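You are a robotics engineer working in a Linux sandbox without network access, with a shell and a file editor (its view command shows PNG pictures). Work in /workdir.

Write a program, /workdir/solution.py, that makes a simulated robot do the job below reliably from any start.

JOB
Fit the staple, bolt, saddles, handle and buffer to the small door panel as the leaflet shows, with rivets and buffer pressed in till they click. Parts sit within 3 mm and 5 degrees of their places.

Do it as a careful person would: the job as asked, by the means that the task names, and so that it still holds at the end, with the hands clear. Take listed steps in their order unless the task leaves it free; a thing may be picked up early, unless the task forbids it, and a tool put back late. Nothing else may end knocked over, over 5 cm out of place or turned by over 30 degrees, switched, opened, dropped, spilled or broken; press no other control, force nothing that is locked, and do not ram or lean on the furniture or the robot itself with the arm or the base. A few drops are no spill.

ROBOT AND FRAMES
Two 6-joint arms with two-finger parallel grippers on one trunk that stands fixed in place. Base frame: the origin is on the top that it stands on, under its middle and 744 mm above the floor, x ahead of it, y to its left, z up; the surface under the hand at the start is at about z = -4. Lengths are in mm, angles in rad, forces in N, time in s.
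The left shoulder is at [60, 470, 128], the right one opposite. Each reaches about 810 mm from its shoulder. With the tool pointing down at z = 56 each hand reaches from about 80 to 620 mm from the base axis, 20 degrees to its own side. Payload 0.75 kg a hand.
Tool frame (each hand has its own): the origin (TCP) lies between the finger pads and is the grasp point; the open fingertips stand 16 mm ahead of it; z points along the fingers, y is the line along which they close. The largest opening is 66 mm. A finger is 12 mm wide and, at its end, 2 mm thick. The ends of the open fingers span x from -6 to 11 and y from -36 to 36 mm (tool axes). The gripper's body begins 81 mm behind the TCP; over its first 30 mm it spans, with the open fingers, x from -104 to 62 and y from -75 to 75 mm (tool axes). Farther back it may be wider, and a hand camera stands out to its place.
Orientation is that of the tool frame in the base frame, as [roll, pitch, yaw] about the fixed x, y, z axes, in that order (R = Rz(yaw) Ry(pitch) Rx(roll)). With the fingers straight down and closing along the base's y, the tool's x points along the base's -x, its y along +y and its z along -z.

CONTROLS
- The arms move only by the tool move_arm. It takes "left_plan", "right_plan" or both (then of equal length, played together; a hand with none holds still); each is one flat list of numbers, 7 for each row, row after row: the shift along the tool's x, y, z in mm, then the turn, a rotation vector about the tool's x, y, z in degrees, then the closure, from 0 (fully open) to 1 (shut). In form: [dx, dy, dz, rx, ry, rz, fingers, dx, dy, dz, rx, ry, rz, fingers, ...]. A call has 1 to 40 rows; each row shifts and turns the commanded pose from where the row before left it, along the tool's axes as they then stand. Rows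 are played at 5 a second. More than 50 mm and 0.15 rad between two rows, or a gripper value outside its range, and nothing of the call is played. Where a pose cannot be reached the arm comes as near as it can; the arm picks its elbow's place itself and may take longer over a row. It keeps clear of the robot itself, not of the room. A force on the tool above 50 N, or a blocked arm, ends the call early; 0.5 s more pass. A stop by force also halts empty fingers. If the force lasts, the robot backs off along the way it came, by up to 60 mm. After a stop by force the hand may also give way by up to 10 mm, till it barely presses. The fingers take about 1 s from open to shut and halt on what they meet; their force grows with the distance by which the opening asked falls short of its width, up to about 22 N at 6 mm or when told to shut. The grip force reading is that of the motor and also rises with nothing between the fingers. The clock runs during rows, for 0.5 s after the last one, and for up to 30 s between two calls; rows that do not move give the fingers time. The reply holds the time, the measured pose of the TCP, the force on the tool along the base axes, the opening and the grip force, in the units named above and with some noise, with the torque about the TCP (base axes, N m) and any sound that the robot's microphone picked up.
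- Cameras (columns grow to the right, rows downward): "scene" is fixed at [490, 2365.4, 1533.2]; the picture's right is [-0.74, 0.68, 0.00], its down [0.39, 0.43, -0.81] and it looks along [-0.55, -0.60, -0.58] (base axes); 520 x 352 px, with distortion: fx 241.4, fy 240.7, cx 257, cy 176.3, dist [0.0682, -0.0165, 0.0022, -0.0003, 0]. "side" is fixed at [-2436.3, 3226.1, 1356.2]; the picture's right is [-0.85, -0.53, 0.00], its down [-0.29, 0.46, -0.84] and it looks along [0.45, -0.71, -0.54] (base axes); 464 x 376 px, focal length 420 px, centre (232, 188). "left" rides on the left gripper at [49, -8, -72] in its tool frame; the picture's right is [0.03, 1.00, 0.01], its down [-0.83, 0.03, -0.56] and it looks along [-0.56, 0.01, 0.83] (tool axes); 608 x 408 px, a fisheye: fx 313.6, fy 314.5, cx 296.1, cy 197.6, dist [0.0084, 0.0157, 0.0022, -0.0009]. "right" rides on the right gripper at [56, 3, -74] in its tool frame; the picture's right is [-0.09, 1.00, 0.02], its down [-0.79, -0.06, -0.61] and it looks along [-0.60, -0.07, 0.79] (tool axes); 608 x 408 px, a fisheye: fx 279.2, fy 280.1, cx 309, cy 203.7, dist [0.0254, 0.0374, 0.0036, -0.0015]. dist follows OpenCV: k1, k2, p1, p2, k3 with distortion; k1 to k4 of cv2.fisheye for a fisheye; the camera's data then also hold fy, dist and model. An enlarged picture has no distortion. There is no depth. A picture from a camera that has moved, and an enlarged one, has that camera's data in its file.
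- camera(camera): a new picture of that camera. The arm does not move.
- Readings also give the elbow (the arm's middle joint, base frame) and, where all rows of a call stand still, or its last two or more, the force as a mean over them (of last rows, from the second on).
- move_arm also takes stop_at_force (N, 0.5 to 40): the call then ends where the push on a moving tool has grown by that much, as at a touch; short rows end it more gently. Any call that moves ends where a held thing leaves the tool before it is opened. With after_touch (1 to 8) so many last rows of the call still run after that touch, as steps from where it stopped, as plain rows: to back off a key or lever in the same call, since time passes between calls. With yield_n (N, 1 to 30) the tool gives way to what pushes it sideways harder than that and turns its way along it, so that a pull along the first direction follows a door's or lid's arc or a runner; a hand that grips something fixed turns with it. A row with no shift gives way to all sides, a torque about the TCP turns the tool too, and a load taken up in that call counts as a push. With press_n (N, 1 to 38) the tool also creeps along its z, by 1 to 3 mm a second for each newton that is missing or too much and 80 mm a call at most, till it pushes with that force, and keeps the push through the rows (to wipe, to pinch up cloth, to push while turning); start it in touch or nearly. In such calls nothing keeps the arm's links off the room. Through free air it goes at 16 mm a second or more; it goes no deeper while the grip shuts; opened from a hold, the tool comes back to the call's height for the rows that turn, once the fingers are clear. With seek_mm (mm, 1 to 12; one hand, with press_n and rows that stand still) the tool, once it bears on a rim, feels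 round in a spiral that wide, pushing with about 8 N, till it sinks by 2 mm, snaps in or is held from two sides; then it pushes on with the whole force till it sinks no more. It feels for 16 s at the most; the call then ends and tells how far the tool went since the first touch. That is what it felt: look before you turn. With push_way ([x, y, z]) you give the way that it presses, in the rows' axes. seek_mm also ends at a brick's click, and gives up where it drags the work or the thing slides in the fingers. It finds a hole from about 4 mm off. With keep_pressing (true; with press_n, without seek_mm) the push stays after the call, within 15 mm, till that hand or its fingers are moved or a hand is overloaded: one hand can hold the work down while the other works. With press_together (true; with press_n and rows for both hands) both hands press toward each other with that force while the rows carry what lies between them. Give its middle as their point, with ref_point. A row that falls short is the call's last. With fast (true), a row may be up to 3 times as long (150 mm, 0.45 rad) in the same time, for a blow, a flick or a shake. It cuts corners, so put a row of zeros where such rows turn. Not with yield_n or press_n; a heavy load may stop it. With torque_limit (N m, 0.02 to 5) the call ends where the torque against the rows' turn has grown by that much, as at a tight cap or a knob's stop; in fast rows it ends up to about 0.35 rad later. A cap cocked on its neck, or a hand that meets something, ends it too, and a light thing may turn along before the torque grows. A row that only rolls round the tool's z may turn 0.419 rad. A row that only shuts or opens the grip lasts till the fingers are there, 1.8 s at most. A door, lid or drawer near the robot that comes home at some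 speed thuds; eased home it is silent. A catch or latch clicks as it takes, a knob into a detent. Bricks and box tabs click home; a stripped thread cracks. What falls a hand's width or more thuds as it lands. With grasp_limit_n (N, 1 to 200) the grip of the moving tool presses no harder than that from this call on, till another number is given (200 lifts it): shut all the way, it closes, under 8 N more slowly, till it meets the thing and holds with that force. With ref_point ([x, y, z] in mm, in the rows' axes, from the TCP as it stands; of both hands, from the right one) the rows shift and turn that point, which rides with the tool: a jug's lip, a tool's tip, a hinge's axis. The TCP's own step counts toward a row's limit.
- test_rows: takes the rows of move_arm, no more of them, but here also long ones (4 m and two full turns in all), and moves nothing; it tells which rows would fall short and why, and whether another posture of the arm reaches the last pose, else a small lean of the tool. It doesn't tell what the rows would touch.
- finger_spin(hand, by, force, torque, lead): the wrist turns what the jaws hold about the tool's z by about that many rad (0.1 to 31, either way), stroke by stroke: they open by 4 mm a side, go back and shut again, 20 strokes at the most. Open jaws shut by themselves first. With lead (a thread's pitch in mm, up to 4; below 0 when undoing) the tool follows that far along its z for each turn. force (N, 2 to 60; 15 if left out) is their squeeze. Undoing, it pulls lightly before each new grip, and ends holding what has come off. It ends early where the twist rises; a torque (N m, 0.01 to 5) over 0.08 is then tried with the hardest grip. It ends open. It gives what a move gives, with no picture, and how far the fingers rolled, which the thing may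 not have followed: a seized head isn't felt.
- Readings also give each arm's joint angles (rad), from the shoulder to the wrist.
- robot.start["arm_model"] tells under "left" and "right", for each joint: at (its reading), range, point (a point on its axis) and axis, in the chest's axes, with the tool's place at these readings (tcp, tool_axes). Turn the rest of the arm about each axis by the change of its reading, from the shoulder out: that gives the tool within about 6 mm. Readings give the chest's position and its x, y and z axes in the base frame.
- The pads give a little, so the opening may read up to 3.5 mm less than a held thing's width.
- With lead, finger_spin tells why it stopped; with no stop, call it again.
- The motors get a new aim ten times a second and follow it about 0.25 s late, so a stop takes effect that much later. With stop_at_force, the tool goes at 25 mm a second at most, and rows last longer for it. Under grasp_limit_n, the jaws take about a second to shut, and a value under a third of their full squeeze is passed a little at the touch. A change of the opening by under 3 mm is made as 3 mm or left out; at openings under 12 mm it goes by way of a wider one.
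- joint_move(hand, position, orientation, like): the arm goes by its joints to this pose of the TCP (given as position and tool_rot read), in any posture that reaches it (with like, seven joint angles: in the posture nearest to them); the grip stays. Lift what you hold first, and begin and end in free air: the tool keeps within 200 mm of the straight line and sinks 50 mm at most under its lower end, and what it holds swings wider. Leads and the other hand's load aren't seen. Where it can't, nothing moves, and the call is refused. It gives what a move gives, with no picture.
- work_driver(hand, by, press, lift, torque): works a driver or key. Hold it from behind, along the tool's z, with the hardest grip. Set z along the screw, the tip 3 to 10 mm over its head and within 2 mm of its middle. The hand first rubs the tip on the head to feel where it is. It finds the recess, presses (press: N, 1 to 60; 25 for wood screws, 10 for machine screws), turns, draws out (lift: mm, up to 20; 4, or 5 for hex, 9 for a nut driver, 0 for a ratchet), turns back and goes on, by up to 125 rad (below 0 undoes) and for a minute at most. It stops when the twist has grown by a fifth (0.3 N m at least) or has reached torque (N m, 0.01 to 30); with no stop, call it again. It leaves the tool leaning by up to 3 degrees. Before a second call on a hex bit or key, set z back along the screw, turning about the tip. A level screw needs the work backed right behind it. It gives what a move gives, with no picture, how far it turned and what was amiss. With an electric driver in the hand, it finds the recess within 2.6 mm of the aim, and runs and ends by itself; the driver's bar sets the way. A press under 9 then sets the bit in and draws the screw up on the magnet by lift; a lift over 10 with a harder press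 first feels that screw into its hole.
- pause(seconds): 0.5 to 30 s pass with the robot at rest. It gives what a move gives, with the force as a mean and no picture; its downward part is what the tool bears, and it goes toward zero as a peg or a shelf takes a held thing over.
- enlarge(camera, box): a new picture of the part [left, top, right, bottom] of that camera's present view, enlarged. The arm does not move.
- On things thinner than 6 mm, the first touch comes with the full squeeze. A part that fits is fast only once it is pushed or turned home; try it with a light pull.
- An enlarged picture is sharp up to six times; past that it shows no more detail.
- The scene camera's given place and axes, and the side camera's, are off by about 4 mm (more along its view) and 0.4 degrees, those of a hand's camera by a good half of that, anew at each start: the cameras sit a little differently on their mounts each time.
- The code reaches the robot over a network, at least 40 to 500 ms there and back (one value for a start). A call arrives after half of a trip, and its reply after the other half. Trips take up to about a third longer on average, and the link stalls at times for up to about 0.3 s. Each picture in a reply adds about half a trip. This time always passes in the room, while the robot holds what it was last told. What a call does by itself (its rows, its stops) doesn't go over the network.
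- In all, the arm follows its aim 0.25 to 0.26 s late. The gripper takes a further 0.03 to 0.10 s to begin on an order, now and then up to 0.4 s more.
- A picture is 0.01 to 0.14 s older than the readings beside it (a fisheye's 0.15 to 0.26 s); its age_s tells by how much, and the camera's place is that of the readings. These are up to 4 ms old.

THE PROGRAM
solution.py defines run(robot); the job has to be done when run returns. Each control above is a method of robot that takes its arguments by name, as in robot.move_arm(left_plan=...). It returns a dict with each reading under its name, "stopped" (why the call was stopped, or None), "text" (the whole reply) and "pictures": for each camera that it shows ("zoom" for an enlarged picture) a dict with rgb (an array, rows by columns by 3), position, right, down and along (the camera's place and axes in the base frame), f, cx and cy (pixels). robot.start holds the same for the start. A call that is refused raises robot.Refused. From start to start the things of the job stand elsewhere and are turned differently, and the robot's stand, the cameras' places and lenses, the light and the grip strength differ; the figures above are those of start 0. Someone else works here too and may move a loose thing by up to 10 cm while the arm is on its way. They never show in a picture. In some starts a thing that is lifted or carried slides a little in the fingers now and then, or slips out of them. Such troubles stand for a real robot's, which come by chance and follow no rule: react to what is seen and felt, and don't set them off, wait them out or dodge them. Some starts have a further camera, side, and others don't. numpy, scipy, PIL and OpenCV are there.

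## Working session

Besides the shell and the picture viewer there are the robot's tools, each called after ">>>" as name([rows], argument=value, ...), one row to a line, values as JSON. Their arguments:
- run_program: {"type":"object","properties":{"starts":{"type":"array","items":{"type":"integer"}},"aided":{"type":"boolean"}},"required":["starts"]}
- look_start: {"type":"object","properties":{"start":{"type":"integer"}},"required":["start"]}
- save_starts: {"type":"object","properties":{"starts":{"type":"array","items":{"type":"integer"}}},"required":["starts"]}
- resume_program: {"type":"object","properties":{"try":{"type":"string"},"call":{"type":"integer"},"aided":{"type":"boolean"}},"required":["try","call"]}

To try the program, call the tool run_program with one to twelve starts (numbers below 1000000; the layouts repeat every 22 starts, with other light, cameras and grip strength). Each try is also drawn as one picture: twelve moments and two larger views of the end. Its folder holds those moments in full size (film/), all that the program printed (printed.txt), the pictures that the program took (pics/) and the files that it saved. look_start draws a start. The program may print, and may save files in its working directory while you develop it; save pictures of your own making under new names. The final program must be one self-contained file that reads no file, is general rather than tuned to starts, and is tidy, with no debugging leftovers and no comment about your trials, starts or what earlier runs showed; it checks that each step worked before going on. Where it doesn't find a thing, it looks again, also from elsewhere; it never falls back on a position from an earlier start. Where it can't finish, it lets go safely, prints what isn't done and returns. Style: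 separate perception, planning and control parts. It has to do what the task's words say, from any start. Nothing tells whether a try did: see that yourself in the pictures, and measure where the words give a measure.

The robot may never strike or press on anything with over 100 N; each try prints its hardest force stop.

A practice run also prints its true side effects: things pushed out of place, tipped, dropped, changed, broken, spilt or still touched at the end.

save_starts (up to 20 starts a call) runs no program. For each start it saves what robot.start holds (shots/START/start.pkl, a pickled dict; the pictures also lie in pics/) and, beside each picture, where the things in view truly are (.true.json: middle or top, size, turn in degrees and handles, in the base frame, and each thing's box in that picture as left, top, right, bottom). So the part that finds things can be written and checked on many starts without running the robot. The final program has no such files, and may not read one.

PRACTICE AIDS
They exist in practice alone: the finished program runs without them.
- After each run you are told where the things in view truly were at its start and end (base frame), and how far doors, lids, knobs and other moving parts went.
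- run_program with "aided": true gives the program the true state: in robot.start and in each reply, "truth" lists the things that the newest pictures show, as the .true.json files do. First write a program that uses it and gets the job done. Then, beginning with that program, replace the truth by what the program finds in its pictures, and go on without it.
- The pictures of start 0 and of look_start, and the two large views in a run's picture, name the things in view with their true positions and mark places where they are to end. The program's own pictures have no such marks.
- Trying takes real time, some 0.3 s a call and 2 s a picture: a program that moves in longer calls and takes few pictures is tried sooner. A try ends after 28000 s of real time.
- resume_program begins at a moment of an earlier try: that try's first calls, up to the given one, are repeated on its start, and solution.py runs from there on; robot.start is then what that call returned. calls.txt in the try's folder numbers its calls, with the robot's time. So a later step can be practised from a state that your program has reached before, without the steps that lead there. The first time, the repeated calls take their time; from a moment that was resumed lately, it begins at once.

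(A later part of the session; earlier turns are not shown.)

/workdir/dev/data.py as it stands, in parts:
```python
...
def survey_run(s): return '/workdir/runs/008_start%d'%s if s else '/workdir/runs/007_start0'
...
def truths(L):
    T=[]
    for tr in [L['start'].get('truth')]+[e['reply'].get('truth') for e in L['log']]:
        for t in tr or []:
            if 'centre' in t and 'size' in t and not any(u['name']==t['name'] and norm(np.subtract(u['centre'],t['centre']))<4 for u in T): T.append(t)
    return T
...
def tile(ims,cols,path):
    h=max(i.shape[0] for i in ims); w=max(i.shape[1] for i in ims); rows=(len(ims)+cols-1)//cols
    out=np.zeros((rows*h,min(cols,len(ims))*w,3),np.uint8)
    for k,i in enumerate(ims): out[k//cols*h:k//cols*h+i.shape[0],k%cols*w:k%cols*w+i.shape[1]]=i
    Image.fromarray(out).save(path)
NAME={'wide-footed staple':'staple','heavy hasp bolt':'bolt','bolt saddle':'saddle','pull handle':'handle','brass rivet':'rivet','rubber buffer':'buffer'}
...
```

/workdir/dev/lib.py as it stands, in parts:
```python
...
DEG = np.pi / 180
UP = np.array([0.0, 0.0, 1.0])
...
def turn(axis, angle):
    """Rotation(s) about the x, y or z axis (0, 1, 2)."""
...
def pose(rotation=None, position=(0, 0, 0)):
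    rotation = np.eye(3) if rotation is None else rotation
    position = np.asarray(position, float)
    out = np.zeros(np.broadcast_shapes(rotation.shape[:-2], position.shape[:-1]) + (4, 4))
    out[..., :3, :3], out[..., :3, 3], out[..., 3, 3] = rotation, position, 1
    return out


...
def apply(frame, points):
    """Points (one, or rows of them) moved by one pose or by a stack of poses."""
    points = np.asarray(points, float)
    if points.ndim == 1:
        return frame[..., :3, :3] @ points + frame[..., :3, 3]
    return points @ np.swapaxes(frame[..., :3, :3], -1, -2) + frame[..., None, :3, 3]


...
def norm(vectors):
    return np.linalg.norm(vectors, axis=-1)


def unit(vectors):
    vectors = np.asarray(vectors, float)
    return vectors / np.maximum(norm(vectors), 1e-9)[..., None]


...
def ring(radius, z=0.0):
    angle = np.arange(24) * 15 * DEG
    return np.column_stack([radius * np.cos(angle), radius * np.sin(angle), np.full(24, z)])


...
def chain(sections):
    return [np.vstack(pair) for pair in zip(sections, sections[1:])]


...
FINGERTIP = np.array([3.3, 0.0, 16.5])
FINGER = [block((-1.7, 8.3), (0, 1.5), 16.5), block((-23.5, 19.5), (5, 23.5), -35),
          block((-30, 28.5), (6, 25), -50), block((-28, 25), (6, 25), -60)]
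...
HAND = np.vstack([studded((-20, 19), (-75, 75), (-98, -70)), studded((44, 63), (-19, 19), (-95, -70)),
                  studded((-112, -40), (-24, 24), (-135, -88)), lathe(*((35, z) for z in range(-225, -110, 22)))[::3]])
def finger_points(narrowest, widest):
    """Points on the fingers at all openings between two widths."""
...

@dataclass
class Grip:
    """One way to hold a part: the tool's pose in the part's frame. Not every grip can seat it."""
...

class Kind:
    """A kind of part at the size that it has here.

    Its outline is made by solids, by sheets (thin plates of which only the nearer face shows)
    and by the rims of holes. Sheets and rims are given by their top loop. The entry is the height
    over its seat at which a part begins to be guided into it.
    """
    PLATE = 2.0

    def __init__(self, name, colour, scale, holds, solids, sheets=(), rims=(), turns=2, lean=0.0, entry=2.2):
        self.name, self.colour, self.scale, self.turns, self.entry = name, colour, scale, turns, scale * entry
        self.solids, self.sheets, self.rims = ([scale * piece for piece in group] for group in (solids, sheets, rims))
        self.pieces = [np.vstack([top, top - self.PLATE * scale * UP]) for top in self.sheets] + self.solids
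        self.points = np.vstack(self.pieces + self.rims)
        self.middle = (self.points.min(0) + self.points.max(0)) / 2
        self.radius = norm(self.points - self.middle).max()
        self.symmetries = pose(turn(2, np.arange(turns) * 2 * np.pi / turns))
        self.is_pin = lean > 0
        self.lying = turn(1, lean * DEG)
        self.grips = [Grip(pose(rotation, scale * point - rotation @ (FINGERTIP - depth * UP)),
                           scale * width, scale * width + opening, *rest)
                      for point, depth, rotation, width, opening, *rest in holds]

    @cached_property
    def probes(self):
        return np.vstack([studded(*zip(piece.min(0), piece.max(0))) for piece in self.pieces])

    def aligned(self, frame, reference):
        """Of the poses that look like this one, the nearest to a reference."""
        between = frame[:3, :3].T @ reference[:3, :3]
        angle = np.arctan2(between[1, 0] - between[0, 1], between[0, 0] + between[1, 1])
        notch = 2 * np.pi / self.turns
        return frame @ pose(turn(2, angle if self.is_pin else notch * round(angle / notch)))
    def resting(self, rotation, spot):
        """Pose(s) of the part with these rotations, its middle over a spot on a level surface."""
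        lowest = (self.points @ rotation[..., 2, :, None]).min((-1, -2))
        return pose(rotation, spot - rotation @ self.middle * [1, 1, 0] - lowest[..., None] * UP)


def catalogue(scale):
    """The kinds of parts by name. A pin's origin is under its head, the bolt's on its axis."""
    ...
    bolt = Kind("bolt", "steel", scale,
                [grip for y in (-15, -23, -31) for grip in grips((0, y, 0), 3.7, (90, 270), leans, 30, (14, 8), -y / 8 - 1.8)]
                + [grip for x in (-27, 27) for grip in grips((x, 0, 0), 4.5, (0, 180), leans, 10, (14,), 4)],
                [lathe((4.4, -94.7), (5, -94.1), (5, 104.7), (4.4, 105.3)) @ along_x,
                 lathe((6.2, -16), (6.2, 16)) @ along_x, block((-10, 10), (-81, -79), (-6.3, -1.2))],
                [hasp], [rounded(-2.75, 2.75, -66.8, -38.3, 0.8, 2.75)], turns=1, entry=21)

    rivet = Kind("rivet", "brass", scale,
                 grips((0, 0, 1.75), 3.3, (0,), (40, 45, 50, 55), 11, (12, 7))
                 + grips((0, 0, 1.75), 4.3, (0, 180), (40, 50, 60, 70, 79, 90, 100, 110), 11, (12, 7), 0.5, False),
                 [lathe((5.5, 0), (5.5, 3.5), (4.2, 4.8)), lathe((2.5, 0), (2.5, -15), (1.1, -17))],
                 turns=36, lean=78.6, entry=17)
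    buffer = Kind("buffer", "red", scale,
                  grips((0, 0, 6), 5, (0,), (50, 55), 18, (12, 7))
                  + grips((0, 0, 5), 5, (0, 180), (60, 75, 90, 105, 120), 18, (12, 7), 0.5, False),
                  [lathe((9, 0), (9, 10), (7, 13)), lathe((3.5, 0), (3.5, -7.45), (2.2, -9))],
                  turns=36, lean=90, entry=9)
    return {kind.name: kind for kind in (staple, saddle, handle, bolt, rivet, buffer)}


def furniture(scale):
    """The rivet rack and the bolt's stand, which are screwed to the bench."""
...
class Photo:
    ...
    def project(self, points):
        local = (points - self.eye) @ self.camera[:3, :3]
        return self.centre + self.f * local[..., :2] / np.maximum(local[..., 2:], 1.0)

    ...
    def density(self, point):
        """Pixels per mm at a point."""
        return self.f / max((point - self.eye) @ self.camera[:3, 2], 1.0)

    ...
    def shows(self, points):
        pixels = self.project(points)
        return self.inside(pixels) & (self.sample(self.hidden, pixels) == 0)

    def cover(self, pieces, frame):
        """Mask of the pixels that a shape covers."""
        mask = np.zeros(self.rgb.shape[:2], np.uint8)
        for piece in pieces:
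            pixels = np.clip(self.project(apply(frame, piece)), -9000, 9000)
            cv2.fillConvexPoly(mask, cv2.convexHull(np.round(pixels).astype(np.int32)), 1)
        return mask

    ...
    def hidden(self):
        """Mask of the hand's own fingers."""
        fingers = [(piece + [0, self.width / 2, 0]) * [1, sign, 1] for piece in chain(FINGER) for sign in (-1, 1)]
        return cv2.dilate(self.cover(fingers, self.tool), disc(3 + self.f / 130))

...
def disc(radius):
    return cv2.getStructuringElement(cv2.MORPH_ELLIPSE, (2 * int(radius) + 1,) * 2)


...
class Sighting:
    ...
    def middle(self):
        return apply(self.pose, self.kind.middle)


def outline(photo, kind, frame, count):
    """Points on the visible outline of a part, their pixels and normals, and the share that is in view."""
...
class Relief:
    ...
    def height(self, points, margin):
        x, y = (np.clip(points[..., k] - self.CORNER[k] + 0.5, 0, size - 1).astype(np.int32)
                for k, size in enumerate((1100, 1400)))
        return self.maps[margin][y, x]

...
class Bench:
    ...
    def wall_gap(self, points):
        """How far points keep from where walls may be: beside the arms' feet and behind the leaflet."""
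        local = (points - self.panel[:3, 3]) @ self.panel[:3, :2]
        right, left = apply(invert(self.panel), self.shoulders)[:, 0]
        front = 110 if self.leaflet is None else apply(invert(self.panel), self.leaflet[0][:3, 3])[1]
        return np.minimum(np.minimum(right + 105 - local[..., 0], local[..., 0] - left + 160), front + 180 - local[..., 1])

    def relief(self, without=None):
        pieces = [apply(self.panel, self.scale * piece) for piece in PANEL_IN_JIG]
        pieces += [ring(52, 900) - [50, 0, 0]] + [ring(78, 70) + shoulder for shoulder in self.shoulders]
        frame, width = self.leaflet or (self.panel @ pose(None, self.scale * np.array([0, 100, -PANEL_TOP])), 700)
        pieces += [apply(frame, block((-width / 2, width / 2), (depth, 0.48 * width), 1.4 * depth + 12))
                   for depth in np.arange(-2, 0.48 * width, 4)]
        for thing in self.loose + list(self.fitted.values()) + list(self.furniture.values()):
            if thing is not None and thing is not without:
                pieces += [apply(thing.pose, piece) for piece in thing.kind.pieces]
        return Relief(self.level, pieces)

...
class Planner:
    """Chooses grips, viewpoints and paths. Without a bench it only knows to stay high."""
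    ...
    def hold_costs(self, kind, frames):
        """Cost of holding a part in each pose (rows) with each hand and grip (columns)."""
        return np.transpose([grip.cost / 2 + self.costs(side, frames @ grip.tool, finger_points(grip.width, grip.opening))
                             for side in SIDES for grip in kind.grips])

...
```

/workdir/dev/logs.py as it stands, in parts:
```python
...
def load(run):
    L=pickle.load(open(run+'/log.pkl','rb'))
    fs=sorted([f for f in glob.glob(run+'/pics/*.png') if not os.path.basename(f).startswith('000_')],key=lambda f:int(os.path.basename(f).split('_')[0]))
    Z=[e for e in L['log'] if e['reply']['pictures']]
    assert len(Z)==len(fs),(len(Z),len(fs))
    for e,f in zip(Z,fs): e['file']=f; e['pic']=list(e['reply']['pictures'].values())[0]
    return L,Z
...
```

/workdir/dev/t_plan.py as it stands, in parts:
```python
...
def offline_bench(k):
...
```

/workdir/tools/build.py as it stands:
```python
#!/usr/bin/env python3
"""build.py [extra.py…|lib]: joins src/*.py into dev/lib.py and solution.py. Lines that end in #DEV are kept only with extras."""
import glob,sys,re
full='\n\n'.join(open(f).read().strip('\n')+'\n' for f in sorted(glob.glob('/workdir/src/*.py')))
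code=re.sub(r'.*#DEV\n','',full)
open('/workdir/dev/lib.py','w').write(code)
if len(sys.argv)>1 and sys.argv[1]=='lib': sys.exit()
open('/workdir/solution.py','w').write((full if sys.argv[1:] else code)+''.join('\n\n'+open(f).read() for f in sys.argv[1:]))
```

View /tmp/m.png

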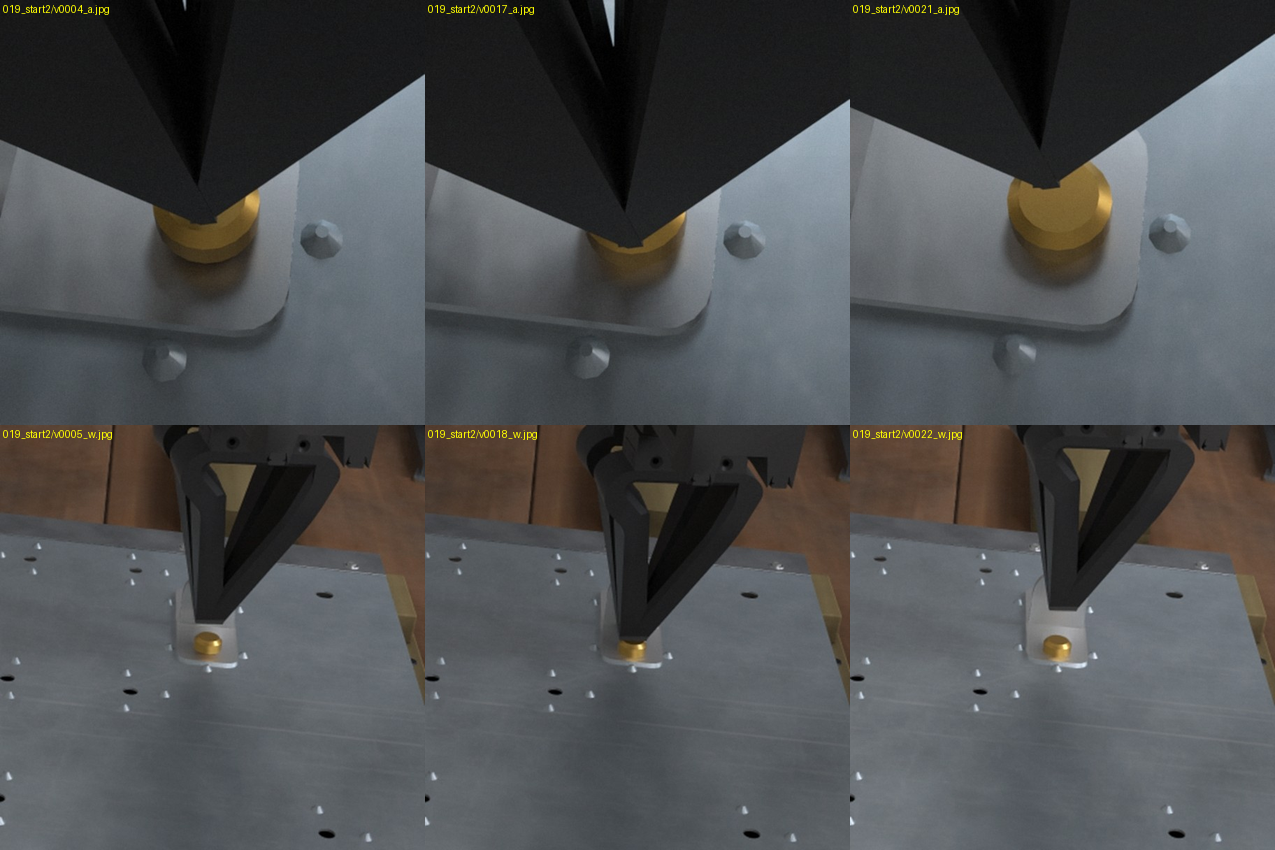

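```bash
cd /workdir && python3 tools/build.py lib && cat > dev/t_fail.py <<'E'
from t_plan import *
ims=[]
for k in range(12):
    cal,B=offline_bench(k)
    for part in B.loose:
        pl=Planner(cal,B,part); c=pl.hold_costs(part.kind,part.pose[None])[0]
        if np.isfinite(c).sum()>2 and not (part.kind.name=='bolt' and k in(1,7,11)): continue
        m=part.middle; R=130 if part.kind.name!='bolt' else 200; xs,ys=np.meshgrid(np.linspace(R,-R,330),np.linspace(R,-R,330),indexing='ij')
        pts=np.stack([xs+m[0],ys+m[1],0*xs],-1); h=pl.relief.height(pts,1)-B.level
        im=np.repeat(np.clip(40+np.sqrt(np.maximum(h,0))*22,0,255).astype(np.uint8)[...,None],3,2); im[B.wall_gap(pts)<0,2]=200
        for pc in part.kind.pieces:
            u=(R-(apply(part.pose,pc)-m)[:,1::-1])*165/R; cv2.fillConvexPoly(im,cv2.convexHull(u.astype(np.int32)),(255,200,0))
        cv2.putText(im,'%d %s %s n%d %.0f'%(k,part.kind.name,m[:2].astype(int),np.isfinite(c).sum(),c.min()),(3,14),0,.5,(0,255,0)); im[0]=im[:,0]=255; ims.append(im)
tile(ims,5,'/tmp/m.png')
E
cd dev && OMP_NUM_THREADS=1 python3 t_fail.py
```

```text
(no output)
```

View /tmp/m.png

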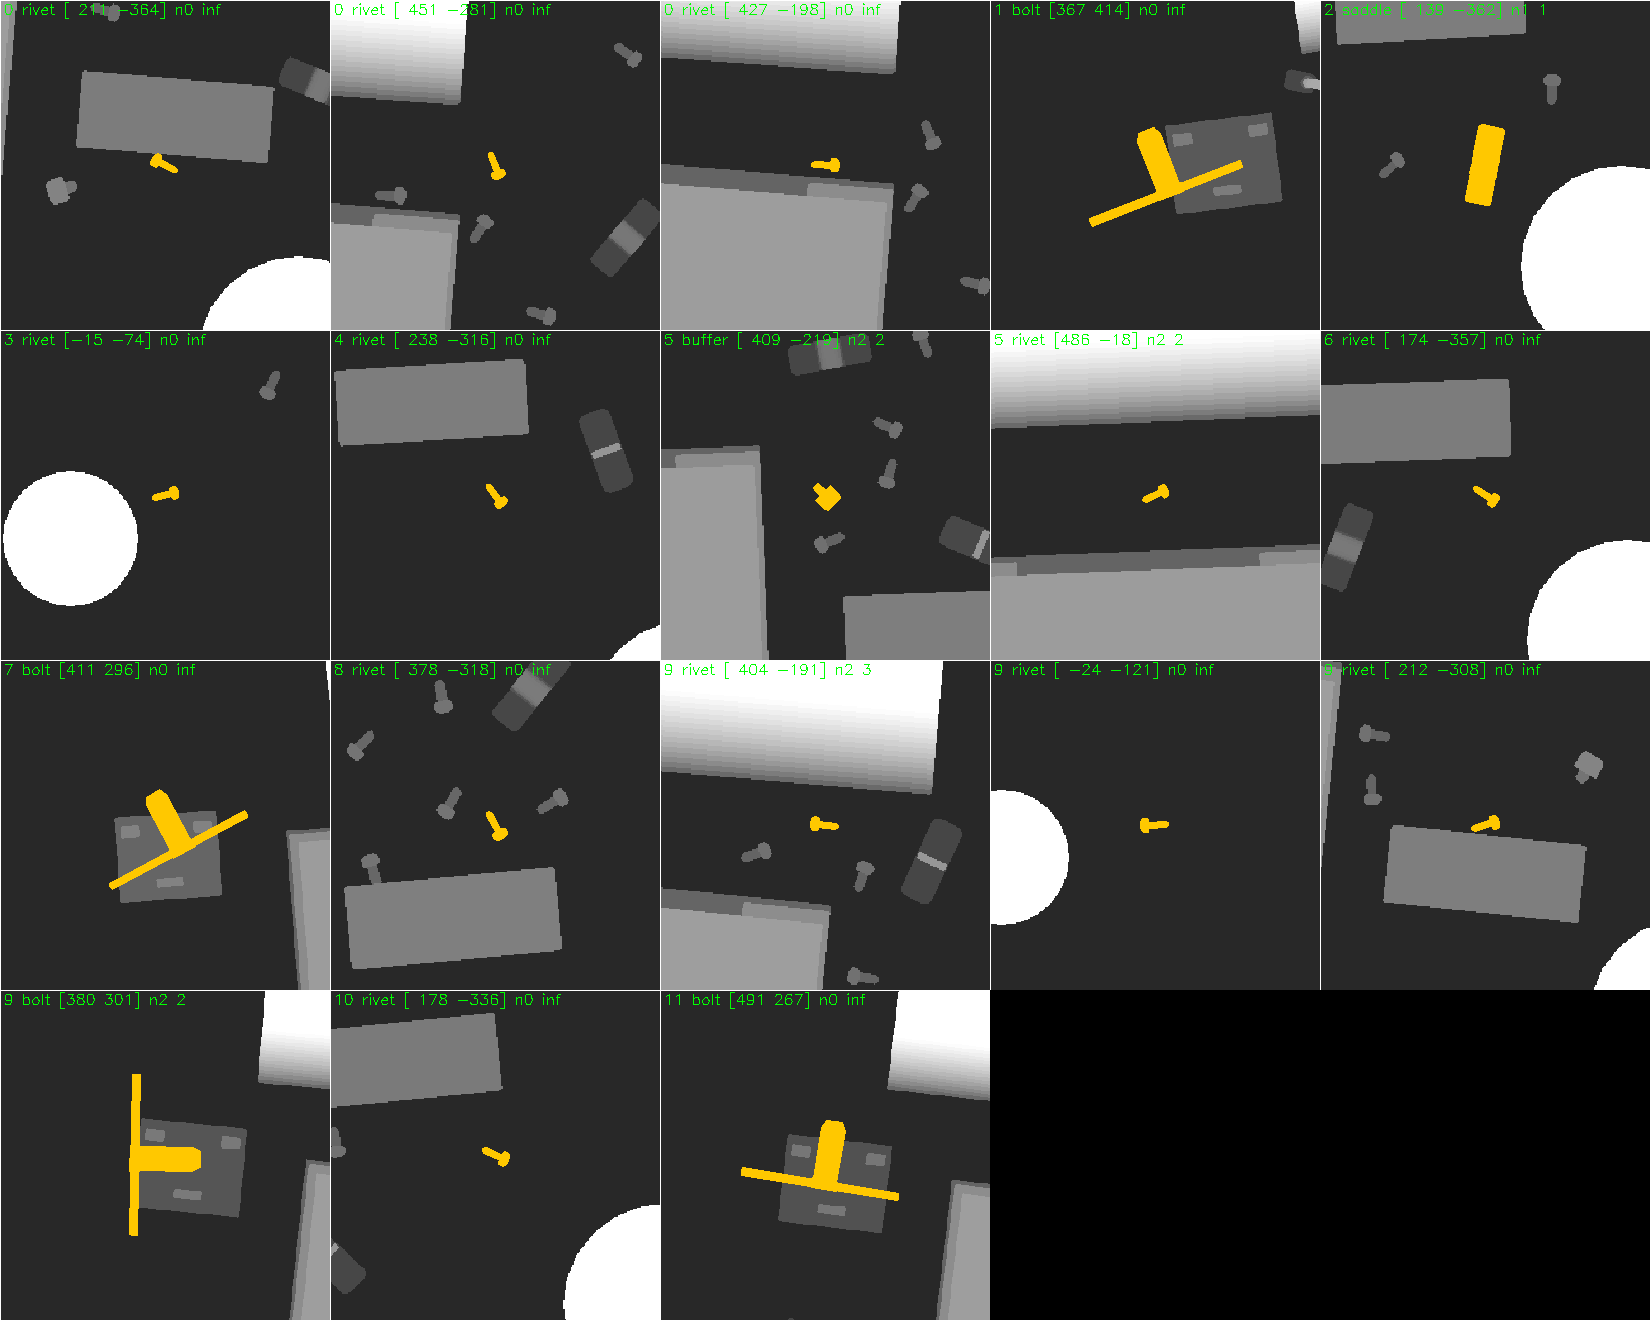

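```bash
cd /workdir && cat > dev/t_crop.py <<'E'
from t_plan import *
ims=[]
for k,xy in ((0,(211,-364)),(0,(427,-198)),(9,(212,-308)),(3,(-15,-74)),(1,(367,414)),(7,(411,296)),(11,(491,267)),(9,(380,301))):
    cal,B=offline_bench(k); part=min(B.loose,key=lambda p:norm(p.middle[:2]-xy)); R=part.kind.radius+(20 if k!=3 else 120)
    ps=[p for p in B.overviews if p.shows(part.middle)]; p=max(ps,key=lambda p:unit(p.eye-part.middle)[2]+p.shows(part.middle+ring(R)).mean())
    u=p.project(part.middle); s=200/(R*p.density(part.middle)); 
    im=cv2.warpAffine(p.rgb,np.array([[s,0,200-s*u[0]],[0,s,200-s*u[1]]]),(400,400),flags=cv2.INTER_CUBIC)
    for t in [part]+list(B.furniture.values()):
        if t: 
            for v in outline(p,t.kind,t.pose,160 if t.kind.radius>20 else 30)[1]: cv2.circle(im,tuple(((v-u)*s+200).astype(int)),1,(0,255,0),-1)
    ims.append(im); T=[t for t in truths(pickle.load(open(survey_run(k)+'/log.pkl','rb'))) if norm(np.subtract(t['centre'],part.middle))<20 and t['name'] in NAME]
    print(k,part.pose[2]-[0,0,0,B.level],B.scale,B.level,T)
tile(ims,4,'/tmp/m.png')
E
cd dev && OMP_NUM_THREADS=1 python3 t_crop.py
```

```text
0 [-0.98  0.    0.2   5.19] 0.9575670641501902 -4.989502552540639 [{'name': 'brass rivet', 'centre': [215.0, -363.0, 0.0], 'size': [11.0, 11.0, 21.0], 'yaw': -117.0, 'tilt': 79, 'foot_top_z': [-7.0, 7.0]}]
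0 [-0.98 -0.    0.21  5.24] 0.9575670641501902 -4.989502552540639 [{'name': 'brass rivet', 'centre': [428.0, -196.0, 0.0], 'size': [11.0, 11.0, 21.0], 'yaw': 35.0, 'tilt': 79, 'foot_top_z': [-9.0, 8.0]}]
9 [-0.98  0.    0.19  5.23] 0.9746209122649708 -3.4208553539121525 [{'name': 'brass rivet', 'centre': [204.0, -312.0, 1.0], 'size': [11.0, 11.0, 21.0], 'yaw': 108.0, 'tilt': 79, 'foot_top_z': [-7.0, 8.0]}]
3 [-0.98  0.    0.2   5.01] 0.9286079012005394 -7.018576870742148 [{'name': 'brass rivet', 'centre': [-16.0, -75.0, -3.0], 'size': [10.0, 10.0, 20.0], 'yaw': 161.0, 'tilt': 79, 'foot_top_z': [-11.0, 5.0]}]
1 [-0.08 -0.    1.    5.7 ] 0.9794106078980066 -4.048865497305922 [{'name': 'heavy hasp bolt', 'centre': [365.0, 413.0, 3.0], 'size': [196.0, 85.0, 12.0], 'yaw': 111.0, 'tilt': 4, 'foot_top_z': [-11.0, 17.0]}]
7 [-0.03  0.05  1.   11.04] 0.9321652054263421 -6.2191067469043695 [{'name': 'heavy hasp bolt', 'centre': [412.0, 294.0, 3.0], 'size': [186.0, 81.0, 12.0], 'yaw': 118.0, 'tilt': 4, 'foot_top_z': [-5.0, 12.0]}]
11 [0.   0.08 1.   6.5 ] 0.9601679417021066 -5.6333195143285195 [{'name': 'heavy hasp bolt', 'centre': [490.0, 271.0, 3.0], 'size': [192.0, 84.0, 12.0], 'yaw': 81.0, 'tilt': 4, 'foot_top_z': [-6.0, 11.0]}]
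9 [ 0.02 -0.07  1.    7.93] 0.9746209122649708 -3.4208553539121525 [{'name': 'heavy hasp bolt', 'centre': [380.0, 296.0, 6.0], 'size': [195.0, 85.0, 12.0], 'yaw': -1.0, 'tilt': 3, 'foot_top_z': [-5.0, 17.0]}]
```

View /tmp/m.png

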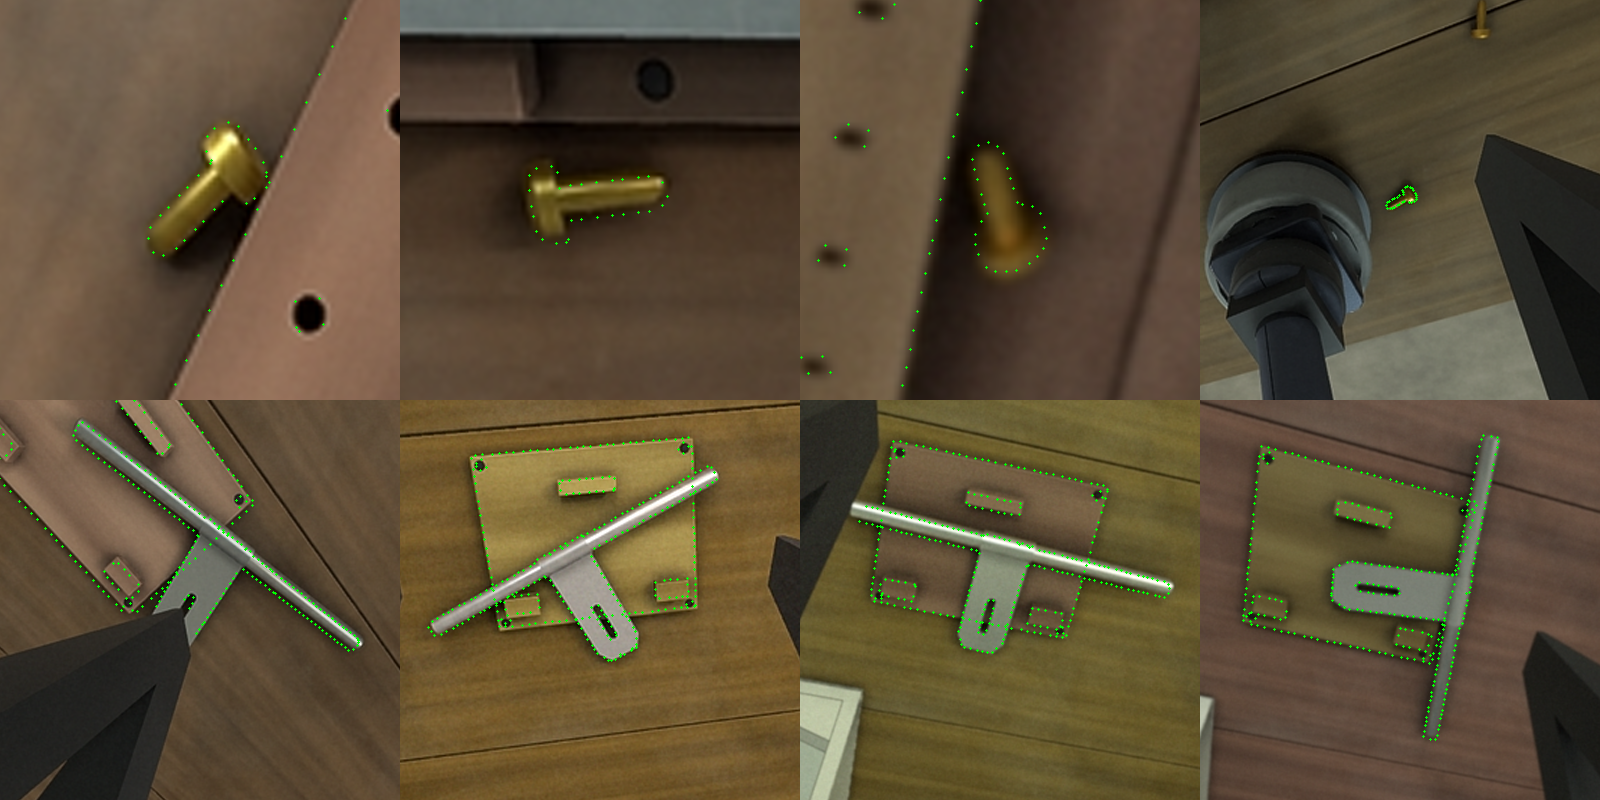

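```bash
cd /workdir && python3 - <<'E'
s=open('src/10_shapes.py').read()
a=s.index('@dataclass\nclass Grip'); b=s.index('class Kind:')
s=s[:a]+'''def hand_pieces(width):
    fingers = [(piece + [0, width / 2, 0]) * [1, sign, 1] for piece in chain(FINGER) for sign in (-1, 1)]
    return fingers, [HAND[ConvexHull(HAND).vertices]]


@dataclass(eq=False)
class Grip:
    """One way to hold a part: the tool's pose in the part's frame. Not every grip can seat it."""
    tool: np.ndarray
    width: float
    opening: float
    cost: float
    seats: bool


def grips(point, depth, headings, leans, width, openings, cost=0.0, seats=True, rolls=(0,)):
    """Grips on a lying part, with a point of it between the fingers at some depth behind their tips."""
    return [(np.array(point), depth, turn(2, heading * DEG) @ turn(1, np.pi - lean * DEG) @ turn(0, roll * DEG),
             width, opening, cost + 8 / opening + abs(roll) / 8, seats)
            for heading, lean, roll, opening in itertools.product(headings, leans, rolls, openings)]


def awkward_grips(head, head_width, middle, length, depth):
    """Grips that get a pin out of a corner: askew on its head, or end to end."""
    leans = np.arange(-45, 46, 15)
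    found = grips((0, 0, head), depth, (0, 180), leans, head_width, (12, 7), 0.5, False)
    found += grips((0, 0, head), depth, (-14, 14, 166, 194), leans, head_width, (10,), 4, False)
    for skew in (-15, 0, 15):
        found += grips((0, -skew / 7.5, middle), depth - 0.5, (90 + skew, 270 + skew), leans[1:-1], length, (7,),
                       6 + abs(skew) / 10, False)
    return found


'''+s[b:]
s=s.replace('''        self.grips = [Grip(pose(rotation, scale * point - rotation @ (FINGERTIP - depth * UP)),
''','''        self.grips = [Grip(pose(self.lying.T @ rotation, scale * point) @ pose(None, depth * UP - FINGERTIP),
''')
s=s.replace('''(0,), (40, 45, 50, 55), 11, (12, 7))
                 + grips((0, 0, 1.75), 4.3, (0, 180), (40, 50, 60, 70, 79, 90, 100, 110), 11, (12, 7), 0.5, False),''',
'''(0,), (-39, -34, -29, -24), 11, (12, 7))
                 + grips((0, 0, -10), 3.2, (0, 180), (0,), 5, (7,), 4, False, (-20, 0, 20))
                 + awkward_grips(1.75, 11, -6.1, 21.8, 4.3),''')
s=s.replace('''(0,), (50, 55), 18, (12, 7))
                  + grips((0, 0, 5), 5, (0, 180), (60, 75, 90, 105, 120), 18, (12, 7), 0.5, False),''',
'''(0,), (-40, -35), 18, (12, 7)) + awkward_grips(5, 18, 2, 22, 5),''')
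open('src/10_shapes.py','w').write(s)

s=open('src/20_camera.py').read()
a=s.index('        fingers = [(piece'); b=s.index('    @cached_property\n    def tone')
s=s[:a]+'''        return cv2.dilate(self.cover(hand_pieces(self.width)[0], self.tool), disc(3 + self.f / 130))

'''+s[b:]
open('src/20_camera.py','w').write(s)
s=open('src/40_bench.py').read()
s=s.replace("pieces += [ring(52, 900) - [50, 0, 0]] + [ring(78, 70) + shoulder for shoulder in self.shoulders]",
"pieces += [ring(50, 80) - [50, 0, 0], ring(36, 900) - [50, 0, 0]]\n        pieces += [ring(78, 70) + shoulder for shoulder in self.shoulders]")
open('src/40_bench.py','w').write(s)
E
cd dev; cat > /tmp/a.py <<'E'
import sys; sys.path.insert(0,'/workdir/dev')
from lib import *
np.set_printoptions(precision=1,suppress=True,linewidth=170)
for n in ('rivet','buffer'):
  for sc in (.93,1.05):
    k=catalogue(sc)[n]; F=k.resting(k.lying,np.zeros(3))
    print(n,len(k.grips),np.array([apply(F@g.tool,finger_points(g.width,g.opening))[:,2].min() for g in k.grips]))
E
python3 ../tools/build.py lib; python3 /tmp/a.py
```

```text
rivet 100 [-0.4 -0.4 -0.2 -0.2  0.   0.   0.3  0.3 -2.3 -0.  -2.3 -2.3 -0.  -2.3 -1.2 -1.2 -0.9 -0.9 -0.1 -0.1  1.1  1.1 -0.1 -0.1 -0.9 -0.9 -1.2 -1.2 -1.2 -1.2 -0.9 -0.9 -0.1
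 -0.1  1.1  1.1 -0.1 -0.1 -0.9 -0.9 -1.2 -1.2 -1.2 -0.9 -0.1  1.1 -0.1 -0.9 -1.2 -1.2 -0.9 -0.1  1.1 -0.1 -0.9 -1.2 -1.2 -0.9 -0.1  1.1 -0.1 -0.9 -1.2 -1.2 -0.9 -0.1
  1.1 -0.1 -0.9 -1.2 -1.9 -1.   0.1 -1.  -1.9 -1.9 -1.   0.1 -1.  -1.9 -1.9 -1.   0.1 -1.  -1.9 -1.9 -1.   0.1 -1.  -1.9 -1.9 -1.   0.1 -1.  -1.9 -1.9 -1.   0.1 -1.
 -1.9]
rivet 100 [ 0.3  0.3  0.5  0.5  0.7  0.7  1.   1.  -2.   0.4 -2.  -2.   0.4 -2.  -0.5 -0.5 -0.2 -0.2  0.6  0.6  1.7  1.7  0.6  0.6 -0.2 -0.2 -0.5 -0.5 -0.5 -0.5 -0.2 -0.2  0.6
  0.6  1.7  1.7  0.6  0.6 -0.2 -0.2 -0.5 -0.5 -0.5 -0.2  0.6  1.7  0.6 -0.2 -0.5 -0.5 -0.2  0.6  1.7  0.6 -0.2 -0.5 -0.5 -0.2  0.6  1.7  0.6 -0.2 -0.5 -0.5 -0.2  0.6
  1.7  0.6 -0.2 -0.5 -1.4 -0.5  0.6 -0.5 -1.4 -1.4 -0.5  0.6 -0.5 -1.4 -1.4 -0.5  0.6 -0.5 -1.4 -1.4 -0.5  0.6 -0.5 -1.4 -1.4 -0.5  0.6 -0.5 -1.4 -1.4 -0.5  0.6 -0.5
 -1.4]
buffer 90 [1.3 1.3 1.4 1.4 1.3 1.3 1.5 1.5 2.2 2.2 3.4 3.4 2.2 2.2 1.5 1.5 1.3 1.3 1.3 1.3 1.5 1.5 2.2 2.2 3.4 3.4 2.2 2.2 1.5 1.5 1.3 1.3 1.3 1.5 2.2 3.4 2.2 1.5 1.3 1.3 1.5 2.2
 3.4 2.2 1.5 1.3 1.3 1.5 2.2 3.4 2.2 1.5 1.3 1.3 1.5 2.2 3.4 2.2 1.5 1.3 2.  2.7 3.9 2.7 2.  2.  2.7 3.9 2.7 2.  2.  2.7 3.9 2.7 2.  2.  2.7 3.9 2.7 2.  2.  2.7 3.9 2.7
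 2.  2.  2.7 3.9 2.7 2. ]
buffer 90 [2.4 2.4 2.5 2.5 2.4 2.4 2.6 2.6 3.3 3.3 4.5 4.5 3.3 3.3 2.6 2.6 2.4 2.4 2.4 2.4 2.6 2.6 3.3 3.3 4.5 4.5 3.3 3.3 2.6 2.6 2.4 2.4 2.4 2.6 3.3 4.5 3.3 2.6 2.4 2.4 2.6 3.3
 4.5 3.3 2.6 2.4 2.4 2.6 3.3 4.5 3.3 2.6 2.4 2.4 2.6 3.3 4.5 3.3 2.6 2.4 3.1 3.8 5.  3.8 3.1 3.1 3.8 5.  3.8 3.1 3.1 3.8 5.  3.8 3.1 3.1 3.8 5.  3.8 3.1 3.1 3.8 5.  3.8
 3.1 3.1 3.8 5.  3.8 3.1]
```

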